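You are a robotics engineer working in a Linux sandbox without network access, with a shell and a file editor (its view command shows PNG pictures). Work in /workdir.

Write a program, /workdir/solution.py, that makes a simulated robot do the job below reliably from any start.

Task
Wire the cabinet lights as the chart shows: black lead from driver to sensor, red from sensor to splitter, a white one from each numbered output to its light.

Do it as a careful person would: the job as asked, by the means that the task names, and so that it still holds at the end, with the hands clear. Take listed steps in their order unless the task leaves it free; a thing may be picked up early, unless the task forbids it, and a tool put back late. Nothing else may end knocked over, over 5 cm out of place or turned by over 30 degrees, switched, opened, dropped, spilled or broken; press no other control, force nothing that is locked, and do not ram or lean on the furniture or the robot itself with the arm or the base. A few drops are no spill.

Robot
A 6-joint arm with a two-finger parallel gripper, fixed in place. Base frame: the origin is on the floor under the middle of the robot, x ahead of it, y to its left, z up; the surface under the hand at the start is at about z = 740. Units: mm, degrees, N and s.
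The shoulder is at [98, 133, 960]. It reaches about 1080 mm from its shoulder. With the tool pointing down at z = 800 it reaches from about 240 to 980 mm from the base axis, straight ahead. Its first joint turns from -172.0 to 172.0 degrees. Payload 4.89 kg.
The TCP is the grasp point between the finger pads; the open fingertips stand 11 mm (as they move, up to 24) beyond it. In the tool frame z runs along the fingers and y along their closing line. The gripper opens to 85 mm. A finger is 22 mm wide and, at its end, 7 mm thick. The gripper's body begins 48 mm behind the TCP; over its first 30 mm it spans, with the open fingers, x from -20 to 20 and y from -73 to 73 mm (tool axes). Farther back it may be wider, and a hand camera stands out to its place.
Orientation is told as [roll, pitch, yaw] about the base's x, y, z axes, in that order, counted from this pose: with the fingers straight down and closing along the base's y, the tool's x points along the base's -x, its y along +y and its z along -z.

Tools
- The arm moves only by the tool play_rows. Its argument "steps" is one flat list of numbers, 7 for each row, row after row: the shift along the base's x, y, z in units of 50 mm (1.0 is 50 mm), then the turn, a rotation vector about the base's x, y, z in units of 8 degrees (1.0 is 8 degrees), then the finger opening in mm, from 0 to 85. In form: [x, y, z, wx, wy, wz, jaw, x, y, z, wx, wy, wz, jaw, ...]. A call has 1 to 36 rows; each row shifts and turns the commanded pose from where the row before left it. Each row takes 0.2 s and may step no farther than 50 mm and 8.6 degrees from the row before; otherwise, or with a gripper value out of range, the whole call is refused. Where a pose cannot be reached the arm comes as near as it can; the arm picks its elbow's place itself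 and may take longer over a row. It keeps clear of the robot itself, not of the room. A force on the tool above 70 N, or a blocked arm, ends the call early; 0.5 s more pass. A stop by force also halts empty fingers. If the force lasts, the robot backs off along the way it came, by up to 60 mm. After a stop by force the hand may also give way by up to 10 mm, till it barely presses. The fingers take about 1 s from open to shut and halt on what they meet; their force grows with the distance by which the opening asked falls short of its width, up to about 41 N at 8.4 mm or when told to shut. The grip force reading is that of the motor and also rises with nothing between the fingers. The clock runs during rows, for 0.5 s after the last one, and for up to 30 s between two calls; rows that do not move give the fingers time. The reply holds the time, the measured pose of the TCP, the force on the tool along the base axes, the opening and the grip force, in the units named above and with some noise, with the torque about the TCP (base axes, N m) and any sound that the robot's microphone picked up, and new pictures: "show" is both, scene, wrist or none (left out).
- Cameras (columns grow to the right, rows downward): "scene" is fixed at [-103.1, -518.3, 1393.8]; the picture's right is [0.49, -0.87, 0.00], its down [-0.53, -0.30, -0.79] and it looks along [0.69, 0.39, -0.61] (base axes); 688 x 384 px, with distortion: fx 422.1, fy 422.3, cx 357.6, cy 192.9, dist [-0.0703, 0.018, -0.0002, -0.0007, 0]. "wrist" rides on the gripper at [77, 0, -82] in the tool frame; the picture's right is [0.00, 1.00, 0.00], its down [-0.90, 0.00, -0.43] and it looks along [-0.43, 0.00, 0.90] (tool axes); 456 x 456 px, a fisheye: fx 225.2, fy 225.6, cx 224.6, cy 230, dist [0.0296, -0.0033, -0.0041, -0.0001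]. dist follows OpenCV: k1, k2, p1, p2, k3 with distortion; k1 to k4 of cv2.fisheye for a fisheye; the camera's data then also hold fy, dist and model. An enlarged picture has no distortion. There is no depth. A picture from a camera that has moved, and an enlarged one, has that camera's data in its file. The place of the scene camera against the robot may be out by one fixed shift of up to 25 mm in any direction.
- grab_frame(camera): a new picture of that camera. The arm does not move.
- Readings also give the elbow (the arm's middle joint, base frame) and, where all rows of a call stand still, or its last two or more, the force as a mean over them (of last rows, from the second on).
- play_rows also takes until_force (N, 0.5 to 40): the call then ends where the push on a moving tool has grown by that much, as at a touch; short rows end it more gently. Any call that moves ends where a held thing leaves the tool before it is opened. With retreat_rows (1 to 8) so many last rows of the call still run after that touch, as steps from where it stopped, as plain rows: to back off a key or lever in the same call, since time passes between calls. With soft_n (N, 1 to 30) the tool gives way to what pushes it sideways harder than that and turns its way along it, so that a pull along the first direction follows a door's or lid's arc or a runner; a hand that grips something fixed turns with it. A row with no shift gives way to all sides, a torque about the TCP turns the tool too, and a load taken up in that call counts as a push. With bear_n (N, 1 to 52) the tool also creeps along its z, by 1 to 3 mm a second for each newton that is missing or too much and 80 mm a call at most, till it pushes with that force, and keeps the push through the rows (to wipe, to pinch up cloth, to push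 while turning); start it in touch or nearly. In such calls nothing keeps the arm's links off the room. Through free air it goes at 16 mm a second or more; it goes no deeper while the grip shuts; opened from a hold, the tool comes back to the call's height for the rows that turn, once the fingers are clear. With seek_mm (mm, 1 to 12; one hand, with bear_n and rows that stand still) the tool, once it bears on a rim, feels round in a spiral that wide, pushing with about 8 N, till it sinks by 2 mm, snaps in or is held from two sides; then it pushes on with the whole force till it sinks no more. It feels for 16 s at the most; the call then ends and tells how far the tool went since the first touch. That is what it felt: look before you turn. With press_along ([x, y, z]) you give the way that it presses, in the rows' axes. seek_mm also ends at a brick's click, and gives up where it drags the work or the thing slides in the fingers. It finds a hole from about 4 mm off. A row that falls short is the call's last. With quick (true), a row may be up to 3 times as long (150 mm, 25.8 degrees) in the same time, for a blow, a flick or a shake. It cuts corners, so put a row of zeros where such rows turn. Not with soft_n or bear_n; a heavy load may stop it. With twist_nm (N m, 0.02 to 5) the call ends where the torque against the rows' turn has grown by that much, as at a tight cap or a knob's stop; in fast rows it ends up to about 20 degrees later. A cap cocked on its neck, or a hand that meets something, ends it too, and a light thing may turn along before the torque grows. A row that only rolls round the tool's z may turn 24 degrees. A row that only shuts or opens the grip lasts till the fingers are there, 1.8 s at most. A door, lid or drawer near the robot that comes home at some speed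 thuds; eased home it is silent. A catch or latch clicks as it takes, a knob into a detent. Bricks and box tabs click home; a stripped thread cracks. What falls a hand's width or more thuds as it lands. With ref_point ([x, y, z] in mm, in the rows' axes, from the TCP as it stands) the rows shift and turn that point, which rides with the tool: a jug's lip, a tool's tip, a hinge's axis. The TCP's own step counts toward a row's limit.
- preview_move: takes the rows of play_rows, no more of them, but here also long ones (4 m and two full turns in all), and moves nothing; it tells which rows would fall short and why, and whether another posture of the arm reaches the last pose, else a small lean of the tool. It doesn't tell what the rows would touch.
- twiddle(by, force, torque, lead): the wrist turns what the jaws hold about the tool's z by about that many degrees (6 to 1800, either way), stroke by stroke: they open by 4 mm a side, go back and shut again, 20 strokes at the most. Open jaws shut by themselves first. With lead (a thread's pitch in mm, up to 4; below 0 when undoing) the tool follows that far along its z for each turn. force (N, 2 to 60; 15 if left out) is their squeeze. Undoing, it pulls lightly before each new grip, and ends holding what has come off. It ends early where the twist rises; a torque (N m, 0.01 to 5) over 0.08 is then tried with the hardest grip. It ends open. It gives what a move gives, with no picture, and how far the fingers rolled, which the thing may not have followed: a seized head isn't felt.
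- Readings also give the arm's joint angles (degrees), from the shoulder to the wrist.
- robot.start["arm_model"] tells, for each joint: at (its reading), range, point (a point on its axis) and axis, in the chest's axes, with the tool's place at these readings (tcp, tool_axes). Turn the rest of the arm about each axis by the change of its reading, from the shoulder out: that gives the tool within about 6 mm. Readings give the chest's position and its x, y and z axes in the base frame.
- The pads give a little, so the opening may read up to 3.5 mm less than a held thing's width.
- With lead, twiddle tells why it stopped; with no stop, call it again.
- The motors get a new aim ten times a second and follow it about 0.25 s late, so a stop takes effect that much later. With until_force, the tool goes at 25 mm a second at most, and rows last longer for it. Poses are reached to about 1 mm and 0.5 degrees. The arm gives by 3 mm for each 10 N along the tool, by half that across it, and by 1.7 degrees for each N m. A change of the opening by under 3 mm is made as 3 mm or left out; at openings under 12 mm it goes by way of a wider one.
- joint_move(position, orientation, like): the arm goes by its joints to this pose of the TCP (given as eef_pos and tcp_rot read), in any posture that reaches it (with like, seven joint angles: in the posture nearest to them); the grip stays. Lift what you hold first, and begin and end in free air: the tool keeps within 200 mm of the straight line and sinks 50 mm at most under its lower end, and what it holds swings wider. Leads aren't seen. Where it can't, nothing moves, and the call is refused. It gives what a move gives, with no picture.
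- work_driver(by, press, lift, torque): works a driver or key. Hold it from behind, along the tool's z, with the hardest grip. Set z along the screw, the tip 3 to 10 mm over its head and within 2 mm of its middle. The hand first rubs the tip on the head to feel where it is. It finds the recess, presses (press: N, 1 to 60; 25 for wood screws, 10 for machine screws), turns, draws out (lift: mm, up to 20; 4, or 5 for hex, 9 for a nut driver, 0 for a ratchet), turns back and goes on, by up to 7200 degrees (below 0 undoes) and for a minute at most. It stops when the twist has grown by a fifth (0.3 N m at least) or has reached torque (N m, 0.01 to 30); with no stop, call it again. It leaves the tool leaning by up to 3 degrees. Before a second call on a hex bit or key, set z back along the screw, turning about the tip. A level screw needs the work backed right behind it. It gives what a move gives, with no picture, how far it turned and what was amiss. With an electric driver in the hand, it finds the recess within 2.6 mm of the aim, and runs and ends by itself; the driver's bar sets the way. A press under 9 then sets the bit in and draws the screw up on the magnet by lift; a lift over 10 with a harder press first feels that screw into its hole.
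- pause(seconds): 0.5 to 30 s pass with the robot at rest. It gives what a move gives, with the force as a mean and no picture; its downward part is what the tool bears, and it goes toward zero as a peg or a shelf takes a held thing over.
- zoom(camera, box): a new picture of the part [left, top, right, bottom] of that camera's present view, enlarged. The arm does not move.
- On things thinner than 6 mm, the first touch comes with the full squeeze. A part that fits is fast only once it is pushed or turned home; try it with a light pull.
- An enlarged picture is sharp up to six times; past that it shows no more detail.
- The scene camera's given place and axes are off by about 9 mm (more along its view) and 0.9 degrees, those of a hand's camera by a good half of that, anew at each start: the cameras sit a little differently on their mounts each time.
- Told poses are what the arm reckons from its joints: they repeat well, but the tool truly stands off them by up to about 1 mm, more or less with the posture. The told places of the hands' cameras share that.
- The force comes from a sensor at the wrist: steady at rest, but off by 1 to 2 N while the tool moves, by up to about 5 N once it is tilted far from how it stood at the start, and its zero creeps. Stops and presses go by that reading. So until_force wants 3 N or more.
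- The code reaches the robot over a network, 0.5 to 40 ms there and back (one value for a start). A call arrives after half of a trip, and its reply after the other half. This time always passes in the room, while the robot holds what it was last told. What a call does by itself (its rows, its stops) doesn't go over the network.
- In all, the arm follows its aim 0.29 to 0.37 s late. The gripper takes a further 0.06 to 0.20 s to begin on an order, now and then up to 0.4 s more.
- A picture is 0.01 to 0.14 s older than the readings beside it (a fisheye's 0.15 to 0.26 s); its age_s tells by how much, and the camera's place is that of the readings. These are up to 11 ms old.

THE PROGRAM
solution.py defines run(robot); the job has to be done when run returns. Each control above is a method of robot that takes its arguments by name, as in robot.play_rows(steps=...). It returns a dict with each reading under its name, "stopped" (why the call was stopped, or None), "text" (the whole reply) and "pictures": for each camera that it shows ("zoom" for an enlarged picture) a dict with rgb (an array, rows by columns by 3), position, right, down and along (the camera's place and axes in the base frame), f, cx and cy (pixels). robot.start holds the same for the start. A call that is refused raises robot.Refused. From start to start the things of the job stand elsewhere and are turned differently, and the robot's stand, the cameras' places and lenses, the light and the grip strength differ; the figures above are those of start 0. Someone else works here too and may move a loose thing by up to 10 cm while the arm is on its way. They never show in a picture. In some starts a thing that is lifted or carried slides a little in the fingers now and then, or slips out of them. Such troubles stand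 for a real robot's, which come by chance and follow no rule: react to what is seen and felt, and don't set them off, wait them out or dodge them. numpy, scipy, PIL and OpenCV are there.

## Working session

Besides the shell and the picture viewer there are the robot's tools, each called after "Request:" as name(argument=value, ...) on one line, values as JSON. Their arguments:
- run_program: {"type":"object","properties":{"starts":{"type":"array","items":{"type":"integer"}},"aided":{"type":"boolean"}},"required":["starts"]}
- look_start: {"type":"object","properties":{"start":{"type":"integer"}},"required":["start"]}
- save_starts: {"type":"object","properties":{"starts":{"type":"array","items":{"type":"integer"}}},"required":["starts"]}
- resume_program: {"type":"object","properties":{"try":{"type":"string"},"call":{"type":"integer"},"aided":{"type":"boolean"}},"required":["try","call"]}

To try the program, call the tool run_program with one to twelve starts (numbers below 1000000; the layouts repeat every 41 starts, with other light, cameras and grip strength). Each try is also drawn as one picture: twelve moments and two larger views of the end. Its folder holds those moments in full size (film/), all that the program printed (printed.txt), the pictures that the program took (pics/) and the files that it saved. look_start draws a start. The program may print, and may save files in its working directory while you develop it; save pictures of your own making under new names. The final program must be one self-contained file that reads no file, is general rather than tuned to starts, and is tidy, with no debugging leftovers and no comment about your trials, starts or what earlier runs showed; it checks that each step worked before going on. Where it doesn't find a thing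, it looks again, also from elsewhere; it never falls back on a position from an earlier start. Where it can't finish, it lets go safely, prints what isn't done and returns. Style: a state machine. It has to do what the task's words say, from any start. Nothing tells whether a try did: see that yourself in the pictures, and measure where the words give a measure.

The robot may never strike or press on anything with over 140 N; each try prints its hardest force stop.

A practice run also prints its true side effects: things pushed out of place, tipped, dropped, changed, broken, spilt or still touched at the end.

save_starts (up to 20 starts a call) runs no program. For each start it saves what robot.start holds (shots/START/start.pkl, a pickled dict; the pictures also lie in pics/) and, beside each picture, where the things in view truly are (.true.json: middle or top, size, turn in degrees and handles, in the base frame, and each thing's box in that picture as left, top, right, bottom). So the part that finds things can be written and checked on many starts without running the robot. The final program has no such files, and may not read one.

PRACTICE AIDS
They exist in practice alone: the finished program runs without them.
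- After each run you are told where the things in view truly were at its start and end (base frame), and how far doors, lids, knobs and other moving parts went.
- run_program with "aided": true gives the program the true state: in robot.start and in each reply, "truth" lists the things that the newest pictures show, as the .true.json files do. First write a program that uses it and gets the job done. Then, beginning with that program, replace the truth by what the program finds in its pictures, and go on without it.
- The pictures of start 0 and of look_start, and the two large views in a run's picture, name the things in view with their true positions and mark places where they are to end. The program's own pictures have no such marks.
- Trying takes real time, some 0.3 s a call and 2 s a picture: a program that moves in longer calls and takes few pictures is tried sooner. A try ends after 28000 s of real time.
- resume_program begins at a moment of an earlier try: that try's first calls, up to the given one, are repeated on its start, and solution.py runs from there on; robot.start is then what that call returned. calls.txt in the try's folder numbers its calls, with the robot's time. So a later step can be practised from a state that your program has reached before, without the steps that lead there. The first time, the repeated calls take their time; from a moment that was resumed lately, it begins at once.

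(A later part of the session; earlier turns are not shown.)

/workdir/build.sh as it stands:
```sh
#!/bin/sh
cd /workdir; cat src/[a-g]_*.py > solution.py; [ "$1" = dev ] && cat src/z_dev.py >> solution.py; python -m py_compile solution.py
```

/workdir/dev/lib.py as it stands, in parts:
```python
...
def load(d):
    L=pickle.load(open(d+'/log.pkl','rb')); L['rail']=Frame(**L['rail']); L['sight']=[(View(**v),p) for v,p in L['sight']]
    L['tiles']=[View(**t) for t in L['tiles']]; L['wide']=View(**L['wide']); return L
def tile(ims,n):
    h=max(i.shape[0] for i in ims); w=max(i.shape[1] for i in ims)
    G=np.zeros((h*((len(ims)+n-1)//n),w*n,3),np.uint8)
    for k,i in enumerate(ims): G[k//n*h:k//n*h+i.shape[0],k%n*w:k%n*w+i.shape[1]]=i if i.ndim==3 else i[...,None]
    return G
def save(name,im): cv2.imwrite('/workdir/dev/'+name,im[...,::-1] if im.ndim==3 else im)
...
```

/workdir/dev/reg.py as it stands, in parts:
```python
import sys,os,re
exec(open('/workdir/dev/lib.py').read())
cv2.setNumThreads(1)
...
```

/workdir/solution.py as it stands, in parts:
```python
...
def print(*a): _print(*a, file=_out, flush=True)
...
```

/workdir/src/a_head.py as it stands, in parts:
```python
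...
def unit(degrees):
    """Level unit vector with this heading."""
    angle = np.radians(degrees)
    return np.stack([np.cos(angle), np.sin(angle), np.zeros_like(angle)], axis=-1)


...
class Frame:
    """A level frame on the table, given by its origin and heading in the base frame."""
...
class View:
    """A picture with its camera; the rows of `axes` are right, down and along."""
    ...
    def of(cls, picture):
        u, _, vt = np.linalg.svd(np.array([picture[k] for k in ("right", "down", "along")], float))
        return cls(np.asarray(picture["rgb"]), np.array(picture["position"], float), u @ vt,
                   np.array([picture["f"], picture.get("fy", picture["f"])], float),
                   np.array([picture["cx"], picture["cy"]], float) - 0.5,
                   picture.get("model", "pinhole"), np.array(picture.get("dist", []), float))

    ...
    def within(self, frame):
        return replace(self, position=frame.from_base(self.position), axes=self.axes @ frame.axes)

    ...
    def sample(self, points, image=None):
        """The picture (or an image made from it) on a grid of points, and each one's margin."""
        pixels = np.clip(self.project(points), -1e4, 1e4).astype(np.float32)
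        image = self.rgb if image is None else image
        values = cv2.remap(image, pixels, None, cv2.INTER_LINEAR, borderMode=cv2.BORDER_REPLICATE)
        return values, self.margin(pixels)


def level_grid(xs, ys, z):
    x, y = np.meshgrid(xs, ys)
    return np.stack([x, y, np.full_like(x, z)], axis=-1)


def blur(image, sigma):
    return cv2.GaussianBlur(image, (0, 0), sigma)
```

View /workdir/dev/v.png

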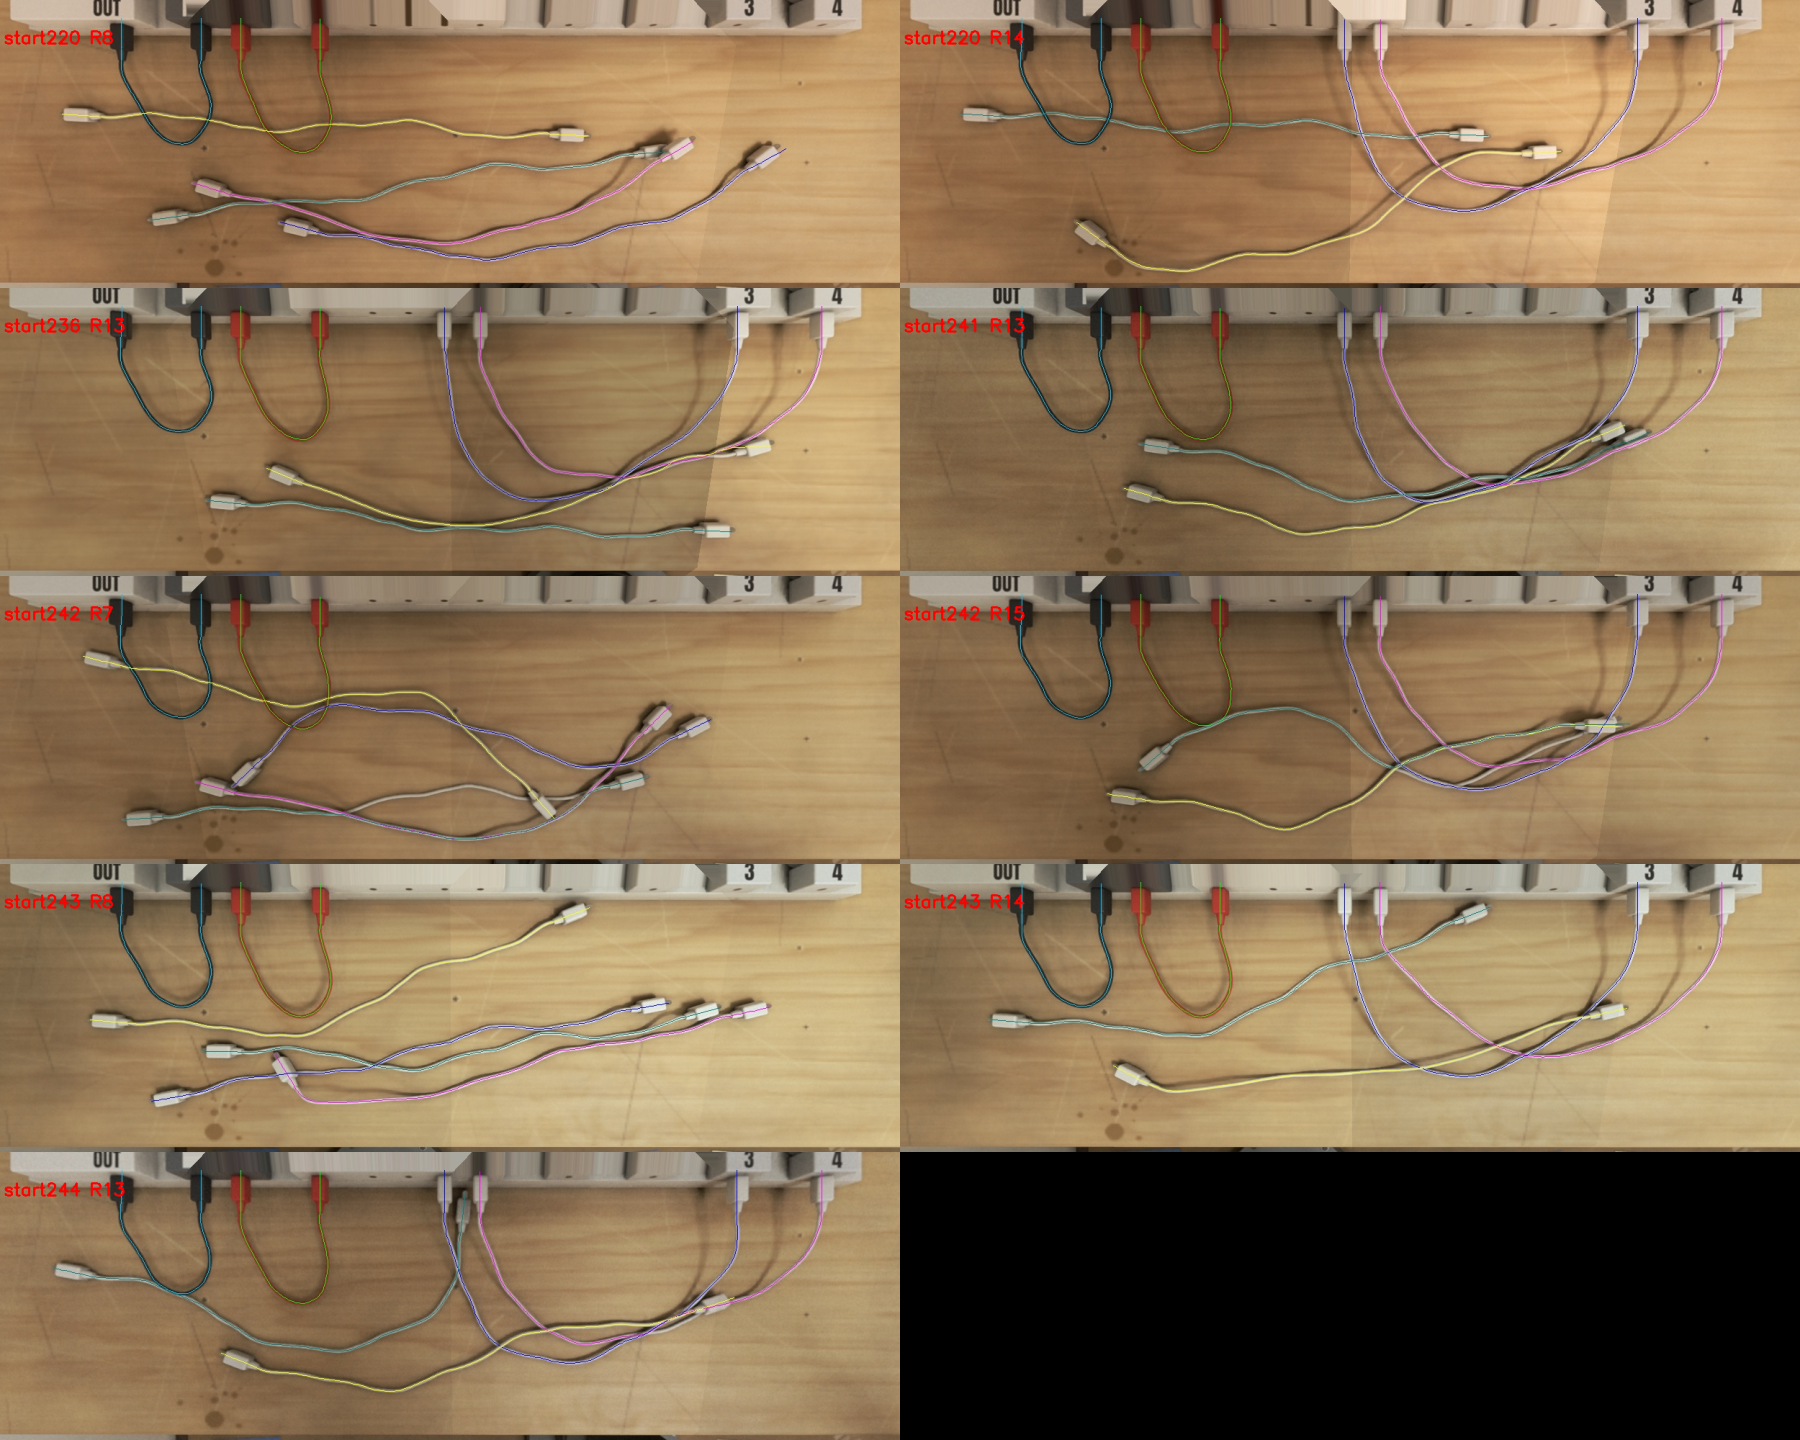

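```bash
cd /workdir; ./build.sh; python -c "import solution; print('ok')"; grep -n -i "dev\b\|debug\|pickle\|open(\|FORCE_\|start [0-9]\|trial" solution.py; awk 'length > 120' solution.py | wc -l; wc -l solution.py; tail -5 solution.py; md5sum solution.py; rm -rf src_v5; cp -r src src_v5
```

```text
ok
0
1473 solution.py
        return State.DONE


def run(robot):
    Job(robot).run()
08d8c6e5720768817247c66c8fd5c778  solution.py
```

Request:
run_program(starts=[1001,1004,1007,1010,1013,1016,1019,1022,1026,1030,1034,1038])

```text
start 1001: the program ran to its end; ended at 909 s after 543 calls; force stops 0; side effects: none; picture: runs/030_start1001/film.png
truly, at the start (base frame, mm): black lead middle [890.0, -248.0, 743.0]; black plug middle [986.0, -166.0, 747.0], turned -125.0 degrees; black plug middle [793.0, -330.0, 747.0], turned -126.0 degrees; red lead middle [572.0, -547.0, 743.0]; red plug middle [677.0, -458.0, 747.0], turned -140.0 degrees; red plug middle [467.0, -635.0, 747.0], turned -140.0 degrees; white lead middle [733.0, -317.0, 742.0]; white plug middle [886.0, -99.0, 747.0], turned -103.0 degrees; white plug middle [559.0, -517.0, 747.0], turned -118.0 degrees; white lead middle [543.0, -483.0, 742.0]; white plug middle [709.0, -274.0, 747.0], turned -110.0 degrees; white plug middle [376.0, -691.0, 747.0], turned -116.0 degrees; white lead middle [666.0, -228.0, 742.0]; white plug middle [831.0, -18.0, 747.0], turned -109.0 degrees; white plug middle [501.0, -438.0, 747.0], turned -115.0 degrees; white lead middle [570.0, -252.0, 742.0]
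truly, at the end (base frame, mm): black lead middle [865.0, -185.0, 768.0]; black plug middle [889.0, -259.0, 777.0], turned -179.0 degrees; black plug middle [945.0, -202.0, 777.0], turned 49.0 degrees; red lead middle [775.0, -268.0, 767.0]; red plug middle [804.0, -344.0, 777.0], turned 158.0 degrees; red plug middle [860.0, -287.0, 777.0], turned 50.0 degrees; white lead middle [598.0, -363.0, 757.0]; white plug middle [627.0, -521.0, 777.0], turned 74.0 degrees; white plug middle [766.0, -381.0, 777.0], turned 45.0 degrees; white lead middle [492.0, -502.0, 755.0]; white plug middle [690.0, -458.0, 777.0], turned -135.0 degrees; white plug middle [447.0, -701.0, 777.0], turned 144.0 degrees; white lead middle [566.0, -402.0, 754.0]; white plug middle [567.0, -581.0, 777.0], turned -20.0 degrees; white plug middle [741.0, -407.0, 777.0], turned 137.0 degrees; white lead middle [531.0, -449.0, 756.0]

start 1004: the program ran to its end; ended at 935 s after 549 calls; force stops 0; side effects: none; picture: runs/030_start1004/film.png
truly, at the start (base frame, mm): black lead middle [201.0, 532.0, 743.0]; black plug middle [75.0, 522.0, 747.0], turned 19.0 degrees; black plug middle [328.0, 542.0, 747.0], turned 18.0 degrees; red lead middle [597.0, 499.0, 744.0]; red plug middle [464.0, 528.0, 747.0], turned -57.0 degrees; red plug middle [729.0, 475.0, 747.0], turned 4.0 degrees; white lead middle [404.0, 531.0, 742.0]; white plug middle [141.0, 490.0, 747.0], turned 41.0 degrees; white plug middle [668.0, 566.0, 747.0], turned 53.0 degrees; white lead middle [568.0, 484.0, 742.0]; white plug middle [309.0, 427.0, 747.0], turned 19.0 degrees; white plug middle [828.0, 539.0, 747.0], turned 24.0 degrees; white lead middle [284.0, 393.0, 742.0]; white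 plug middle [18.0, 394.0, 747.0], turned 19.0 degrees; white plug middle [551.0, 391.0, 747.0], turned 12.0 degrees; white lead middle [647.0, 451.0, 743.0]
truly, at the end (base frame, mm): black lead middle [170.0, 494.0, 764.0]; black plug middle [125.0, 562.0, 777.0], turned 16.0 degrees; black plug middle [205.0, 562.0, 777.0], turned -62.0 degrees; red lead middle [285.0, 489.0, 760.0]; red plug middle [325.0, 562.0, 777.0], turned -180.0 degrees; red plug middle [245.0, 561.0, 776.0], turned -81.0 degrees; white lead middle [607.0, 442.0, 755.0]; white plug middle [745.0, 561.0, 777.0], turned 114.0 degrees; white plug middle [450.0, 561.0, 777.0], turned 180.0 degrees; white lead middle [535.0, 434.0, 754.0]; white plug middle [660.0, 562.0, 777.0], turned 166.0 degrees; white plug middle [414.0, 562.0, 777.0], turned -177.0 degrees; white lead middle [484.0, 430.0, 756.0]; white plug middle [575.0, 562.0, 777.0], turned 119.0 degrees; white plug middle [378.0, 562.0, 777.0], turned -180.0 degrees; white lead middle [661.0, 454.0, 754.0]

start 1007: the program ran to its end; ended at 873 s after 503 calls; force stops 0; side effects: none; picture: runs/030_start1007/film.png
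truly, at the start (base frame, mm): black lead middle [718.0, -478.0, 743.0]; black plug middle [840.0, -513.0, 747.0], turned -70.0 degrees; black plug middle [596.0, -442.0, 747.0], turned -88.0 degrees; red lead middle [277.0, -494.0, 744.0]; red plug middle [414.0, -507.0, 747.0], turned 169.0 degrees; red plug middle [141.0, -495.0, 747.0], turned -7.0 degrees; white lead middle [586.0, -466.0, 742.0]; white plug middle [850.0, -433.0, 747.0], turned -159.0 degrees; white plug middle [323.0, -511.0, 747.0], turned 4.0 degrees; white lead middle [431.0, -359.0, 742.0]; white plug middle [697.0, -383.0, 747.0], turned 135.0 degrees; white plug middle [165.0, -340.0, 747.0], turned 179.0 degrees; white lead middle [385.0, -445.0, 743.0]; white plug middle [644.0, -485.0, 747.0], turned -164.0 degrees; white plug middle [123.0, -424.0, 747.0], turned 178.0 degrees; white lead middle [460.0, -359.0, 743.0]
truly, at the end (base frame, mm): black lead middle [730.0, -442.0, 770.0]; black plug middle [695.0, -511.0, 777.0], turned 86.0 degrees; black plug middle [775.0, -512.0, 777.0], turned 32.0 degrees; red lead middle [608.0, -438.0, 766.0]; red plug middle [575.0, -512.0, 777.0], turned -52.0 degrees; red plug middle [655.0, -512.0, 777.0], turned 2.0 degrees; white lead middle [416.0, -379.0, 756.0]; white plug middle [325.0, -511.0, 776.0], turned -85.0 degrees; white plug middle [522.0, -512.0, 777.0], turned 0.0 degrees; white lead middle [359.0, -384.0, 756.0]; white plug middle [240.0, -512.0, 777.0], turned -16.0 degrees; white plug middle [486.0, -512.0, 777.0], turned 0.0 degrees; white lead middle [245.0, -402.0, 755.0]; white plug middle [414.0, -511.0, 776.0], turned -180.0 degrees; white plug middle [70.0, -511.0, 777.0], turned 8.0 degrees; white lead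 middle [307.0, -393.0, 755.0]

start 1010: the program ran to its end; ended at 880 s after 503 calls; force stops 0; side effects: none; picture: runs/030_start1010/film.png
truly, at the start (base frame, mm): black lead middle [606.0, -514.0, 743.0]; black plug middle [732.0, -526.0, 747.0], turned -171.0 degrees; black plug middle [480.0, -502.0, 747.0], turned -172.0 degrees; red lead middle [159.0, -530.0, 743.0]; red plug middle [295.0, -522.0, 747.0], turned -163.0 degrees; red plug middle [22.0, -539.0, 747.0], turned -155.0 degrees; white lead middle [397.0, -467.0, 742.0]; white plug middle [664.0, -466.0, 747.0], turned -161.0 degrees; white plug middle [131.0, -468.0, 747.0], turned -167.0 degrees; white lead middle [255.0, -446.0, 742.0]; white plug middle [521.0, -429.0, 747.0], turned -157.0 degrees; white plug middle [-12.0, -462.0, 747.0], turned -164.0 degrees; white lead middle [416.0, -379.0, 743.0]; white plug middle [673.0, -371.0, 747.0], turned 161.0 degrees; white plug middle [155.0, -394.0, 747.0], turned -71.0 degrees; white lead middle [344.0, -389.0, 744.0]
truly, at the end (base frame, mm): black lead middle [681.0, -493.0, 769.0]; black plug middle [645.0, -562.0, 777.0], turned 157.0 degrees; black plug middle [725.0, -562.0, 777.0], turned 79.0 degrees; red lead middle [558.0, -488.0, 765.0]; red plug middle [605.0, -562.0, 777.0], turned -104.0 degrees; red plug middle [525.0, -562.0, 776.0], turned 98.0 degrees; white lead middle [193.0, -453.0, 753.0]; white plug middle [364.0, -562.0, 777.0], turned -87.0 degrees; white plug middle [20.0, -562.0, 777.0], turned 0.0 degrees; white lead middle [366.0, -429.0, 756.0]; white plug middle [275.0, -562.0, 777.0], turned -3.0 degrees; white plug middle [472.0, -562.0, 777.0], turned 0.0 degrees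; white lead middle [326.0, -436.0, 754.0]; white plug middle [190.0, -562.0, 777.0], turned 0.0 degrees; white plug middle [436.0, -562.0, 777.0], turned -74.0 degrees; white lead middle [256.0, -442.0, 755.0]

start 1013: the program ran to its end; ended at 1054 s after 590 calls; force stops 0; side effects: none; picture: runs/030_start1013/film.png
truly, at the start (base frame, mm): black lead middle [471.0, -558.0, 743.0]; black plug middle [598.0, -555.0, 747.0], turned -170.0 degrees; black plug middle [345.0, -566.0, 747.0], turned -175.0 degrees; red lead middle [122.0, -502.0, 743.0]; red plug middle [257.0, -515.0, 747.0], turned -175.0 degrees; red plug middle [-13.0, -477.0, 747.0], turned -156.0 degrees; white lead middle [431.0, -533.0, 742.0]; white plug middle [698.0, -520.0, 747.0], turned -152.0 degrees; white plug middle [164.0, -547.0, 747.0], turned -164.0 degrees; white lead middle [173.0, -481.0, 742.0]; white plug middle [436.0, -524.0, 749.0], turned -81.0 degrees; white plug middle [-89.0, -428.0, 747.0], turned 116.0 degrees; white lead middle [326.0, -401.0, 742.0]; white plug middle [586.0, -369.0, 747.0], turned -154.0 degrees; white plug middle [66.0, -450.0, 747.0], turned -149.0 degrees; white lead middle [273.0, -412.0, 743.0]
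truly, at the end (base frame, mm): black lead middle [580.0, -493.0, 769.0]; black plug middle [545.0, -562.0, 777.0], turned -7.0 degrees; black plug middle [625.0, -562.0, 778.0], turned -93.0 degrees; red lead middle [458.0, -488.0, 766.0]; red plug middle [505.0, -562.0, 777.0], turned -80.0 degrees; red plug middle [425.0, -562.0, 777.0], turned 88.0 degrees; white lead middle [219.0, -437.0, 754.0]; white plug middle [90.0, -562.0, 777.0], turned -104.0 degrees; white plug middle [336.0, -562.0, 777.0], turned 0.0 degrees; white lead middle [255.0, -430.0, 758.0]; white plug middle [372.0, -562.0, 777.0], turned -180.0 degrees; white plug middle [175.0, -562.0, 777.0], turned 109.0 degrees; white lead middle [93.0, -455.0, 753.0]; white plug middle [-80.0, -562.0, 777.0], turned -180.0 degrees; white plug middle [264.0, -562.0, 777.0], turned 25.0 degrees; white lead middle [149.0, -442.0, 753.0]

start 1016: the program ran to its end; ended at 852 s after 500 calls; force stops 0; side effects: none; picture: runs/030_start1016/film.png
truly, at the start (base frame, mm): black lead middle [553.0, -502.0, 743.0]; black plug middle [679.0, -490.0, 747.0], turned -175.0 degrees; black plug middle [427.0, -513.0, 747.0], turned -156.0 degrees; red lead middle [216.0, -471.0, 743.0]; red plug middle [353.0, -467.0, 747.0], turned -174.0 degrees; red plug middle [80.0, -482.0, 747.0], turned -164.0 degrees; white lead middle [456.0, -453.0, 742.0]; white plug middle [719.0, -411.0, 747.0], turned -151.0 degrees; white plug middle [194.0, -500.0, 747.0], turned -143.0 degrees; white lead middle [330.0, -372.0, 742.0]; white plug middle [597.0, -368.0, 747.0], turned -160.0 degrees; white plug middle [63.0, -375.0, 747.0], turned -167.0 degrees; white lead middle [329.0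, -452.0, 743.0]; white plug middle [594.0, -480.0, 747.0], turned 80.0 degrees; white plug middle [65.0, -413.0, 747.0], turned -158.0 degrees; white lead middle [179.0, -334.0, 742.0]
truly, at the end (base frame, mm): black lead middle [630.0, -443.0, 769.0]; black plug middle [675.0, -512.0, 777.0], turned -41.0 degrees; black plug middle [595.0, -512.0, 777.0], turned -82.0 degrees; red lead middle [508.0, -438.0, 765.0]; red plug middle [555.0, -512.0, 777.0], turned -61.0 degrees; red plug middle [475.0, -512.0, 777.0], turned 42.0 degrees; white lead middle [317.0, -379.0, 756.0]; white plug middle [225.0, -512.0, 777.0], turned -86.0 degrees; white plug middle [422.0, -512.0, 777.0], turned 0.0 degrees; white lead middle [259.0, -384.0, 756.0]; white plug middle [140.0, -512.0, 777.0], turned -104.0 degrees; white plug middle [386.0, -512.0, 777.0], turned 0.0 degrees; white lead middle [209.0, -392.0, 756.0]; white plug middle [350.0, -512.0, 777.0], turned 180.0 degrees; white plug middle [55.0, -512.0, 777.0], turned 3.0 degrees; white lead middle [139.0, -404.0, 755.0]

start 1019: the program ran to its end; ended at 1023 s after 576 calls; force stops 0; side effects: none; picture: runs/030_start1019/film.png
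truly, at the start (base frame, mm): black lead middle [458.0, -554.0, 743.0]; black plug middle [584.0, -564.0, 747.0], turned -170.0 degrees; black plug middle [332.0, -543.0, 747.0], turned -172.0 degrees; red lead middle [95.0, -540.0, 743.0]; red plug middle [232.0, -543.0, 747.0], turned -168.0 degrees; red plug middle [-41.0, -539.0, 747.0], turned -160.0 degrees; white lead middle [439.0, -475.0, 742.0]; white plug middle [705.0, -453.0, 747.0], turned -156.0 degrees; white plug middle [173.0, -495.0, 747.0], turned -163.0 degrees; white lead middle [316.0, -378.0, 743.0]; white plug middle [575.0, -346.0, 747.0], turned -77.0 degrees; white plug middle [69.0, -315.0, 747.0], turned 50.0 degrees; white lead middle [249.0, -463.0, 743.0]; white plug middle [515.0, -443.0, 747.0], turned -179.0 degrees; white plug middle [-15.0, -484.0, 747.0], turned -167.0 degrees; white lead middle [151.0, -438.0, 743.0]
truly, at the end (base frame, mm): black lead middle [582.0, -492.0, 768.0]; black plug middle [545.0, -562.0, 776.0], turned 0.0 degrees; black plug middle [625.0, -562.0, 777.0], turned 0.0 degrees; red lead middle [459.0, -488.0, 765.0]; red plug middle [505.0, -561.0, 776.0], turned -28.0 degrees; red plug middle [425.0, -562.0, 777.0], turned -106.0 degrees; white lead middle [267.0, -429.0, 759.0]; white plug middle [372.0, -562.0, 777.0], turned 180.0 degrees; white plug middle [175.0, -562.0, 777.0], turned 120.0 degrees; white lead middle [115.0, -476.0, 767.0]; white plug middle [-80.0, -561.0, 777.0], turned -179.0 degrees; white plug middle [264.0, -562.0, 777.0], turned 53.0 degrees; white lead middle [205.0, -434.0, 757.0]; white plug middle [90.0, -562.0, 777.0], turned -3.0 degrees; white plug middle [336.0, -562.0, 777.0], turned 0.0 degrees;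 white lead middle [147.0, -450.0, 754.0]

start 1022: the program ran to its end; ended at 981 s after 552 calls; force stops 0; side effects: none; picture: runs/030_start1022/film.png
truly, at the start (base frame, mm): black lead middle [498.0, -474.0, 743.0]; black plug middle [597.0, -395.0, 747.0], turned -126.0 degrees; black plug middle [399.0, -553.0, 747.0], turned -127.0 degrees; red lead middle [198.0, -778.0, 743.0]; red plug middle [277.0, -666.0, 747.0], turned 74.0 degrees; red plug middle [119.0, -890.0, 747.0], turned 32.0 degrees; white lead middle [358.0, -571.0, 743.0]; white plug middle [496.0, -344.0, 747.0], turned -147.0 degrees; white plug middle [214.0, -794.0, 747.0], turned -111.0 degrees; white lead middle [280.0, -509.0, 742.0]; white plug middle [430.0, -288.0, 747.0], turned -105.0 degrees; white plug middle [130.0, -729.0, 747.0], turned -111.0 degrees; white lead middle [401.0, -514.0, 744.0]; white plug middle [545.0, -293.0, 747.0], turned -107.0 degrees; white plug middle [266.0, -740.0, 747.0], turned -111.0 degrees; white lead middle [106.0, -635.0, 742.0]
truly, at the end (base frame, mm): black lead middle [512.0, -397.0, 767.0]; black plug middle [535.0, -471.0, 777.0], turned -41.0 degrees; black plug middle [592.0, -415.0, 777.0], turned 92.0 degrees; red lead middle [422.0, -480.0, 767.0]; red plug middle [507.0, -499.0, 777.0], turned 31.0 degrees; red plug middle [450.0, -556.0, 777.0], turned 88.0 degrees; white lead middle [172.0, -666.0, 755.0]; white plug middle [154.0, -853.0, 777.0], turned -30.0 degrees; white plug middle [362.0, -644.0, 777.0], turned 45.0 degrees; white lead middle [208.0, -619.0, 756.0]; white plug middle [214.0, -793.0, 777.0], turned -16.0 degrees; white plug middle [388.0, -619.0, 777.0], turned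 45.0 degrees; white lead middle [244.0, -576.0, 756.0]; white plug middle [274.0, -733.0, 777.0], turned -33.0 degrees; white plug middle [413.0, -594.0, 777.0], turned 45.0 degrees; white lead middle [137.0, -716.0, 755.0]

start 1026: the program ran to its end; ended at 855 s after 506 calls; force stops 0; side effects: none; picture: runs/030_start1026/film.png
truly, at the start (base frame, mm): black lead middle [493.0, 631.0, 743.0]; black plug middle [506.0, 757.0, 747.0], turned -99.0 degrees; black plug middle [493.0, 505.0, 747.0], turned -77.0 degrees; red lead middle [477.0, 265.0, 743.0]; red plug middle [493.0, 401.0, 747.0], turned -83.0 degrees; red plug middle [462.0, 129.0, 747.0], turned -75.0 degrees; white lead middle [454.0, 566.0, 742.0]; white plug middle [491.0, 830.0, 747.0], turned -73.0 degrees; white plug middle [421.0, 301.0, 747.0], turned -85.0 degrees; white lead middle [363.0, 402.0, 742.0]; white plug middle [372.0, 668.0, 747.0], turned -58.0 degrees; white plug middle [353.0, 135.0, 747.0], turned -35.0 degrees; white lead middle [405.0, 585.0, 743.0]; white plug middle [447.0, 847.0, 747.0], turned -86.0 degrees; white plug middle [353.0, 325.0, 747.0], turned -105.0 degrees; white lead middle [323.0, 477.0, 742.0]
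truly, at the end (base frame, mm): black lead middle [443.0, 731.0, 769.0]; black plug middle [512.0, 695.0, 777.0], turned -67.0 degrees; black plug middle [512.0, 775.0, 777.0], turned 92.0 degrees; red lead middle [438.0, 608.0, 765.0]; red plug middle [512.0, 575.0, 777.0], turned 31.0 degrees; red plug middle [511.0, 655.0, 776.0], turned -176.0 degrees; white lead middle [384.0, 370.0, 753.0]; white plug middle [512.0, 486.0, 777.0], turned -7.0 degrees; white plug middle [511.0, 240.0, 776.0], turned -172.0 degrees; white lead middle [404.0, 242.0, 754.0]; white plug middle [512.0, 70.0, 777.0], turned 30.0 degrees; white plug middle [512.0, 414.0, 777.0], turned 90.0 degrees; white lead middle [379.0, 416.0, 756.0]; white plug middle [511.0, 325.0, 776.0], turned 2.0 degrees; white plug middle [512.0, 522.0, 777.0], turned 90.0 degrees; white lead middle [392.0, 301.0, 756.0]

start 1030: the program ran to its end; ended at 856 s after 501 calls; force stops 0; side effects: none; picture: runs/030_start1030/film.png
truly, at the start (base frame, mm): black lead middle [544.0, -626.0, 743.0]; black plug middle [668.0, -600.0, 747.0], turned -153.0 degrees; black plug middle [420.0, -652.0, 747.0], turned -155.0 degrees; red lead middle [172.0, -597.0, 743.0]; red plug middle [309.0, -589.0, 747.0], turned -162.0 degrees; red plug middle [36.0, -606.0, 747.0], turned -154.0 degrees; white lead middle [432.0, -556.0, 743.0]; white plug middle [696.0, -539.0, 747.0], turned -162.0 degrees; white plug middle [169.0, -577.0, 747.0], turned -168.0 degrees; white lead middle [352.0, -549.0, 744.0]; white plug middle [613.0, -566.0, 747.0], turned 167.0 degrees; white plug middle [89.0, -572.0, 747.0], turned 174.0 degrees; white lead middle [550.0, -483.0, 742.0];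 white plug middle [816.0, -459.0, 747.0], turned -156.0 degrees; white plug middle [285.0, -506.0, 747.0], turned -162.0 degrees; white lead middle [246.0, -468.0, 742.0]
truly, at the end (base frame, mm): black lead middle [681.0, -593.0, 769.0]; black plug middle [725.0, -662.0, 777.0], turned -1.0 degrees; black plug middle [645.0, -662.0, 777.0], turned -84.0 degrees; red lead middle [562.0, -589.0, 761.0]; red plug middle [525.0, -662.0, 777.0], turned 0.0 degrees; red plug middle [605.0, -661.0, 776.0], turned 79.0 degrees; white lead middle [321.0, -535.0, 756.0]; white plug middle [436.0, -662.0, 777.0], turned 180.0 degrees; white plug middle [190.0, -662.0, 777.0], turned 85.0 degrees; white lead middle [199.0, -557.0, 757.0]; white plug middle [364.0, -662.0, 777.0], turned 180.0 degrees; white plug middle [20.0, -662.0, 777.0], turned 108.0 degrees; white lead middle [368.0, -529.0, 757.0]; white plug middle [275.0, -662.0, 777.0], turned -107.0 degrees; white plug middle [472.0, -662.0, 777.0], turned 0.0 degrees; white lead middle [259.0, -542.0, 755.0]

start 1034: the program ran to its end; ended at 851 s after 507 calls; force stops 0; side effects: none; picture: runs/030_start1034/film.png
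truly, at the start (base frame, mm): black lead middle [707.0, -579.0, 743.0]; black plug middle [830.0, -607.0, 747.0], turned -178.0 degrees; black plug middle [583.0, -550.0, 747.0], turned -180.0 degrees; red lead middle [328.0, -572.0, 743.0]; red plug middle [463.0, -551.0, 747.0], turned -158.0 degrees; red plug middle [193.0, -593.0, 747.0], turned -150.0 degrees; white lead middle [435.0, -522.0, 742.0]; white plug middle [701.0, -524.0, 747.0], turned -161.0 degrees; white plug middle [168.0, -521.0, 747.0], turned -168.0 degrees; white lead middle [430.0, -477.0, 743.0]; white plug middle [696.0, -490.0, 747.0], turned -168.0 degrees; white plug middle [164.0, -463.0, 747.0], turned 170.0 degrees; white lead middle [605.0, -482.0, 743.0]; white plug middle [869.0, -501.0, 747.0], turned -178.0 degrees; white plug middle [341.0, -465.0, 747.0], turned -161.0 degrees; white lead middle [343.0, -423.0, 742.0]
truly, at the end (base frame, mm): black lead middle [731.0, -543.0, 767.0]; black plug middle [695.0, -612.0, 776.0], turned -30.0 degrees; black plug middle [775.0, -612.0, 777.0], turned 179.0 degrees; red lead middle [610.0, -539.0, 762.0]; red plug middle [655.0, -612.0, 777.0], turned -71.0 degrees; red plug middle [575.0, -612.0, 777.0], turned -180.0 degrees; white lead middle [241.0, -502.0, 756.0]; white plug middle [414.0, -612.0, 777.0], turned -180.0 degrees; white plug middle [70.0, -612.0, 777.0], turned 74.0 degrees; white lead middle [368.0, -486.0, 755.0]; white plug middle [240.0, -612.0, 777.0], turned -20.0 degrees; white plug middle [486.0, -612.0, 777.0], turned 0.0 degrees; white lead middle [418.0, -479.0, 757.0]; white plug middle [325.0, -612.0, 777.0], turned -53.0 degrees; white plug middle [522.0, -612.0, 777.0], turned 0.0 degrees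; white lead middle [306.0, -493.0, 756.0]

start 1038: the program ran to its end; ended at 852 s after 503 calls; force stops 0; side effects: none; picture: runs/030_start1038/film.png
truly, at the start (base frame, mm): black lead middle [656.0, -524.0, 743.0]; black plug middle [783.0, -517.0, 747.0], turned -162.0 degrees; black plug middle [530.0, -530.0, 747.0], turned -164.0 degrees; red lead middle [297.0, -516.0, 743.0]; red plug middle [433.0, -531.0, 747.0], turned -173.0 degrees; red plug middle [161.0, -502.0, 747.0], turned -165.0 degrees; white lead middle [572.0, -486.0, 742.0]; white plug middle [839.0, -486.0, 747.0], turned -161.0 degrees; white plug middle [306.0, -485.0, 747.0], turned -167.0 degrees; white lead middle [505.0, -441.0, 742.0]; white plug middle [771.0, -453.0, 747.0], turned -164.0 degrees; white plug middle [239.0, -429.0, 747.0], turned -170.0 degrees; white lead middle [555.0, -377.0, 742.0]; white plug middle [819.0, -416.0, 747.0], turned -162.0 degrees; white plug middle [295.0, -337.0, 747.0], turned -176.0 degrees; white lead middle [261.0, -397.0, 743.0]
truly, at the end (base frame, mm): black lead middle [731.0, -493.0, 768.0]; black plug middle [775.0, -562.0, 777.0], turned -6.0 degrees; black plug middle [695.0, -562.0, 777.0], turned -23.0 degrees; red lead middle [609.0, -488.0, 766.0]; red plug middle [575.0, -562.0, 777.0], turned -82.0 degrees; red plug middle [655.0, -562.0, 777.0], turned 65.0 degrees; white lead middle [417.0, -429.0, 756.0]; white plug middle [522.0, -562.0, 777.0], turned -180.0 degrees; white plug middle [325.0, -561.0, 776.0], turned 106.0 degrees; white lead middle [309.0, -442.0, 753.0]; white plug middle [450.0, -562.0, 777.0], turned -101.0 degrees; white plug middle [155.0, -561.0,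 777.0], turned 86.0 degrees; white lead middle [358.0, -434.0, 755.0]; white plug middle [240.0, -562.0, 777.0], turned -63.0 degrees; white plug middle [486.0, -562.0, 776.0], turned 0.0 degrees; white lead middle [249.0, -461.0, 756.0]
```

```bash
cd /workdir; wc -c runs/030_*/printed.txt | tail -13; head -c 600 runs/030_start1001/printed.txt; sed -n '30,36p' runs/030_start1001/calls.txt | cut -c1-200; cat > dev/final.py <<'E'
import sys
exec(open('/workdir/dev/lib.py').read())
R={1001:(945,-202,-135),1004:(125,562,0),1007:(775,-512,180),1010:(725,-562,180),1013:(625,-562,180),1016:(675,-512,180),1019:(625,-562,180),1022:(592,-415,-135),1026:(512,775,-90),1030:(725,-662,180),1034:(775,-612,180),1038:(775,-562,180)}
ims=[]
for n,(x,y,h) in R.items():
    o=np.array([x,y,0.])+12.5*unit(h+90.0); rail=Frame(o[0],o[1],h)
    g=level_grid(np.arange(-60,800,1.0),np.arange(75,-230,-1.0),0.0)
    best=np.full(g.shape[:2],-1e9); out=np.zeros(g.shape,np.uint8)
    for f in sorted(glob.glob('/workdir/runs/030_start%d/pics/*_zoom.png'%n),key=lambda s:int(s.split('/')[-1].split('_')[0]))[-4:]:
        j=json.load(open(f[:-3]+'json')); j['rgb']=cv2.imread(f)[...,::-1].copy()
        im,m=View.of(j).within(rail).sample(g); k=m>best; out[k]=im[k]; best[k]=m[k]
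    cv2.putText(out,str(n),(5,290),0,0.8,(255,0,0),2); ims.append(out[25:])
save('v.png',tile(ims,2))
E
python dev/final.py
```

```text
0 runs/030_start1001/printed.txt
0 runs/030_start1004/printed.txt
0 runs/030_start1007/printed.txt
0 runs/030_start1010/printed.txt
0 runs/030_start1013/printed.txt
0 runs/030_start1016/printed.txt
0 runs/030_start1019/printed.txt
0 runs/030_start1022/printed.txt
0 runs/030_start1026/printed.txt
0 runs/030_start1030/printed.txt
0 runs/030_start1034/printed.txt
0 runs/030_start1038/printed.txt
0 total
30 42.1 s play_rows
31 45.4 s play_rows
32 48.9 s play_rows
33 52.1 s play_rows
34 55.2 s play_rows
35 58.5 s play_rows
36 60.5 s play_rows
```

View /workdir/dev/v.png

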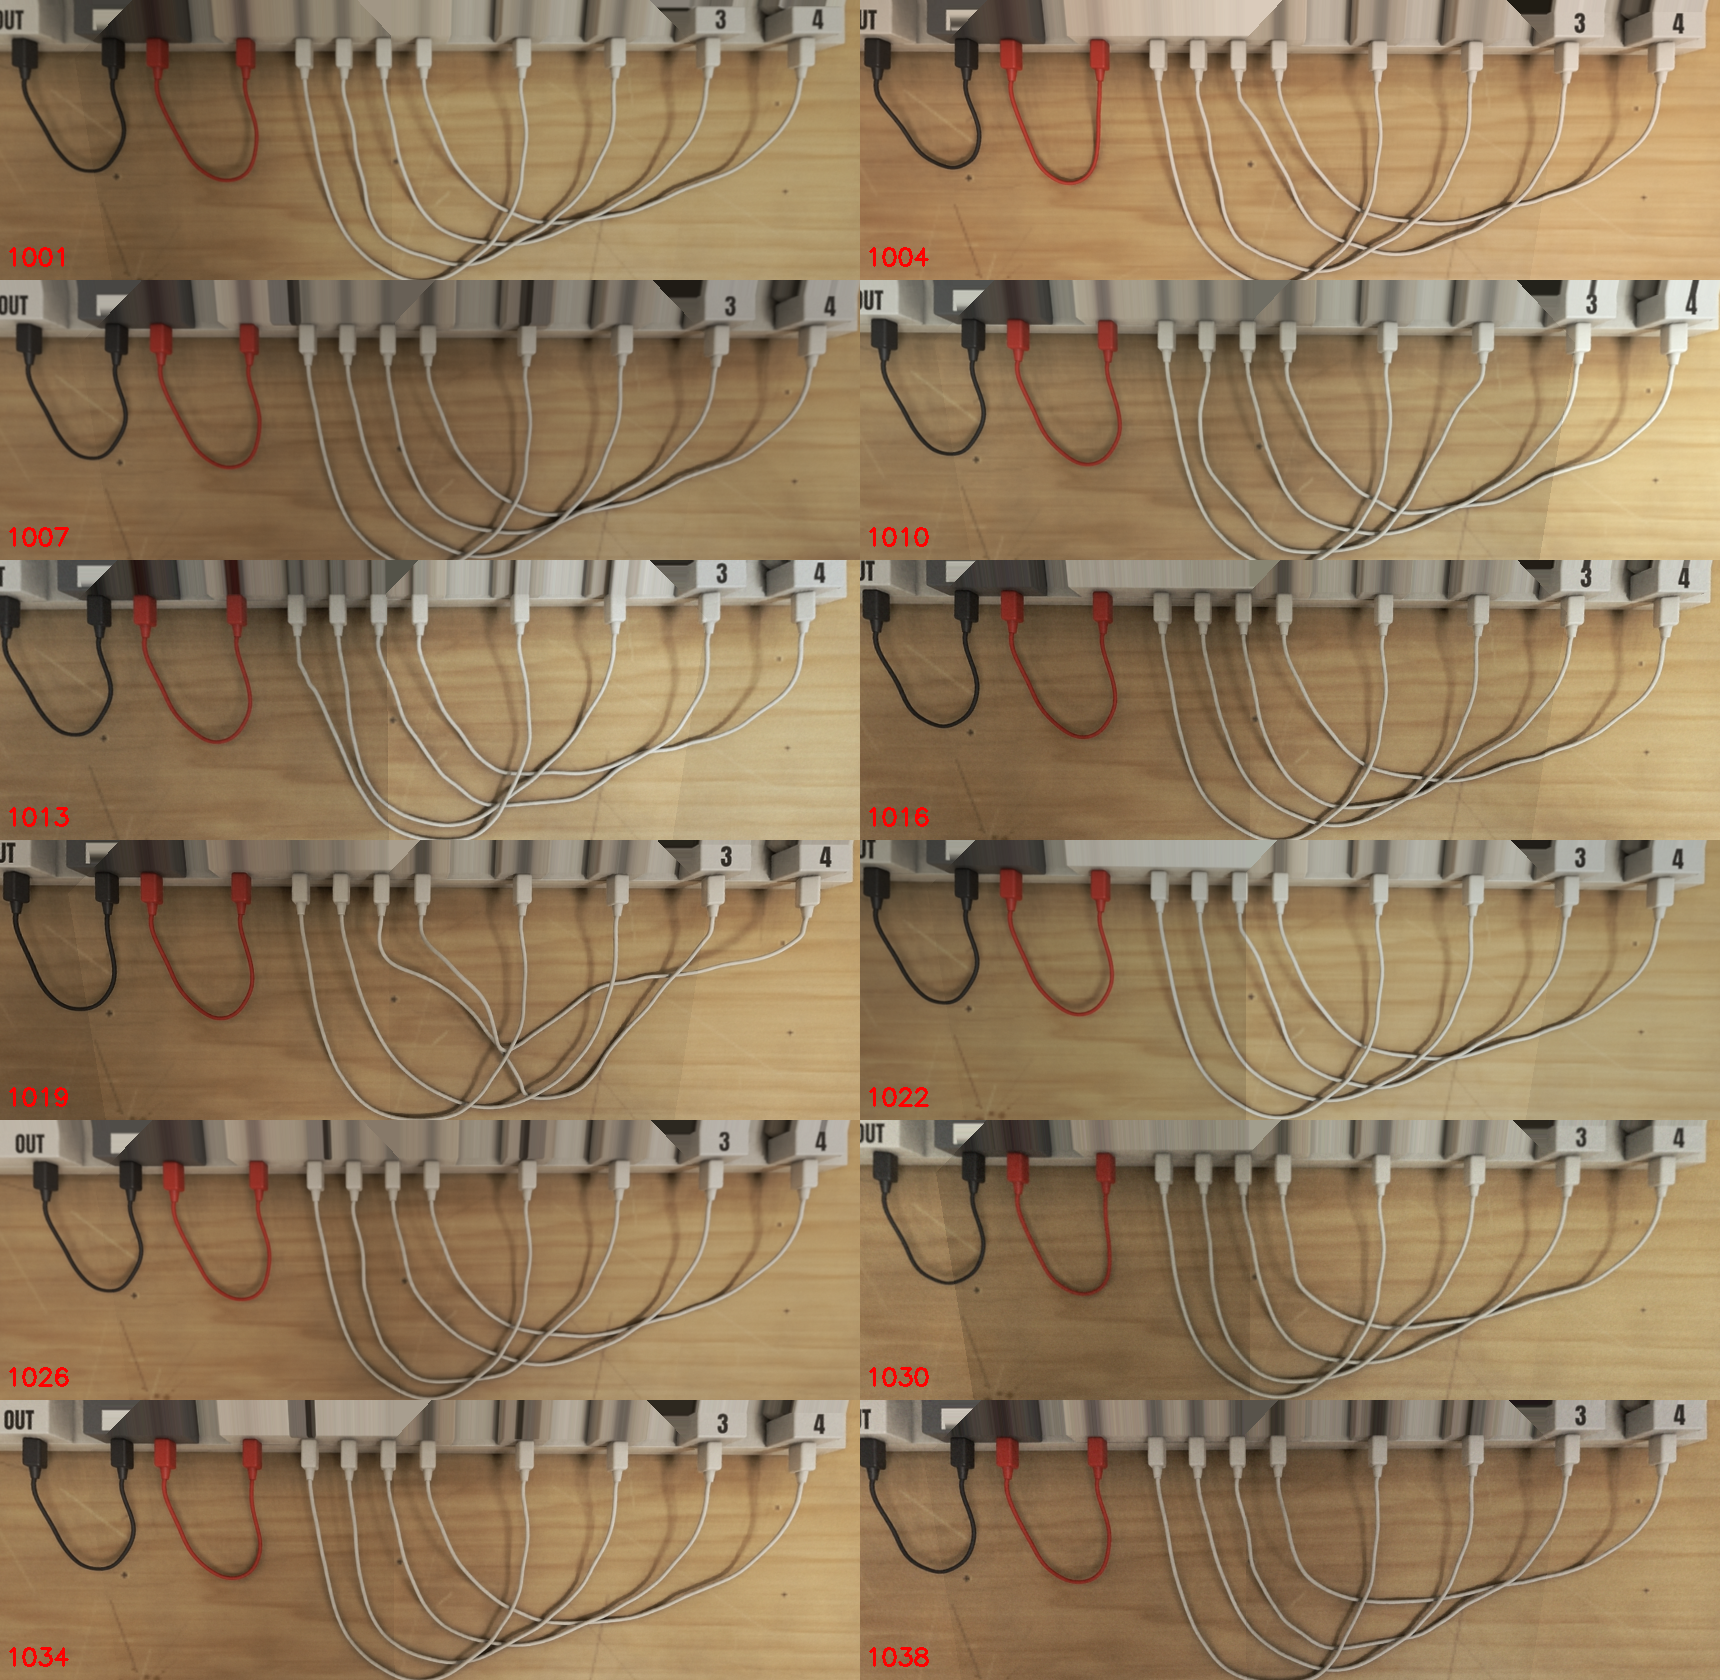

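```bash
cd /workdir; cut -d' ' -f4- runs/030_*/calls.txt | sed 's/[0-9.]\+/N/g' | sort | uniq -c | sort -rn | head; cat > dev/steps.py <<'E'
import sys
exec(open('/workdir/dev/lib.py').read())
R={1001:(945,-202,-135),1004:(125,562,0),1007:(775,-512,180),1010:(725,-562,180),1013:(625,-562,180),1016:(675,-512,180),1019:(625,-562,180),1022:(592,-415,-135),1026:(512,775,-90),1030:(725,-662,180),1034:(775,-612,180),1038:(775,-562,180)}
def svs(n):
    F={int(f.split('/')[-1].split('_')[0]):f for f in glob.glob('/workdir/runs/030_start%d/pics/*_zoom.png'%n)}
    return [[F[k+i] for i in range(4)] for k in sorted(F) if all(k+i in F for i in range(4))]
if len(sys.argv)==1:
    for n in R:
        S=svs(n); c=[int(s[0].split('/')[-1].split('_')[0]) for s in S]; print(n,len(S),np.diff(c).tolist())
    sys.exit()
ims=[]
for a in sys.argv[1:]:
    n,rs=a.split(':'); n=int(n); x,y,h=R[n]; S=svs(n)
    o=np.array([x,y,0.])+12.5*unit(h+90.0); rail=Frame(o[0],o[1],h)
    for r in map(int,rs.split(',')):
        g=level_grid(np.arange(-130,800,1.6),np.arange(40,-280,-1.6),0.0)
        best=np.full(g.shape[:2],-1e9); out=np.zeros(g.shape,np.uint8)
        for f in S[r-1]:
            j=json.load(open(f[:-3]+'json')); j['rgb']=blur(cv2.imread(f)[...,::-1].copy(),0.8)
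            im,m=View.of(j).within(rail).sample(g); k=m>best; out[k]=im[k]; best[k]=m[k]
        cv2.putText(out,'%d R%d'%(n,r),(5,192),0,0.6,(255,0,0),2); ims.append(out)
save('v.png',tile(ims,3))
E
python dev/steps.py
```

```text
   5251 play_rows
   1068 zoom
     14 grab_frame
1001 14 [52, 35, 53, 32, 60, 32, 56, 46, 31, 55, 30, 56, 31]
1004 14 [53, 34, 52, 33, 55, 32, 51, 59, 31, 58, 31, 55, 31]
1007 13 [52, 37, 53, 33, 58, 33, 57, 32, 57, 30, 56, 31]
1010 13 [55, 35, 50, 33, 58, 33, 58, 31, 57, 31, 57, 31]
1013 16 [19, 41, 50, 33, 47, 32, 57, 31, 58, 30, 56, 32, 43, 58, 31]
1016 13 [55, 34, 48, 32, 57, 32, 57, 32, 58, 31, 57, 32]
1019 14 [55, 35, 50, 45, 55, 33, 58, 32, 58, 31, 65, 56, 31]
1022 14 [53, 35, 48, 33, 54, 31, 50, 57, 32, 56, 32, 56, 30]
1026 13 [54, 34, 54, 33, 58, 32, 57, 32, 57, 30, 58, 32]
1030 13 [53, 34, 54, 33, 56, 31, 57, 32, 58, 30, 56, 31]
1034 14 [52, 36, 49, 33, 59, 32, 58, 31, 5, 58, 31, 57, 31]
1038 13 [54, 35, 52, 33, 55, 32, 57, 32, 56, 32, 57, 32]
```

```bash
cd /workdir && md5sum solution.py && wc -l solution.py && python -c "import solution; print('import ok', callable(solution.run))" && grep -nE "open\(|pickle|np\.load|imread|imwrite|truth|\.save\(" solution.py; ls; ls -d */ | head -50
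```

```text
08d8c6e5720768817247c66c8fd5c778  solution.py
1473 solution.py
import ok True
__pycache__
build.sh
dev
pics
runs
shots
solution.py
src
src_v2
src_v3
src_v4
src_v5
start0
__pycache__/
dev/
pics/
runs/
shots/
src/
src_v2/
src_v3/
src_v4/
src_v5/
start0/
```

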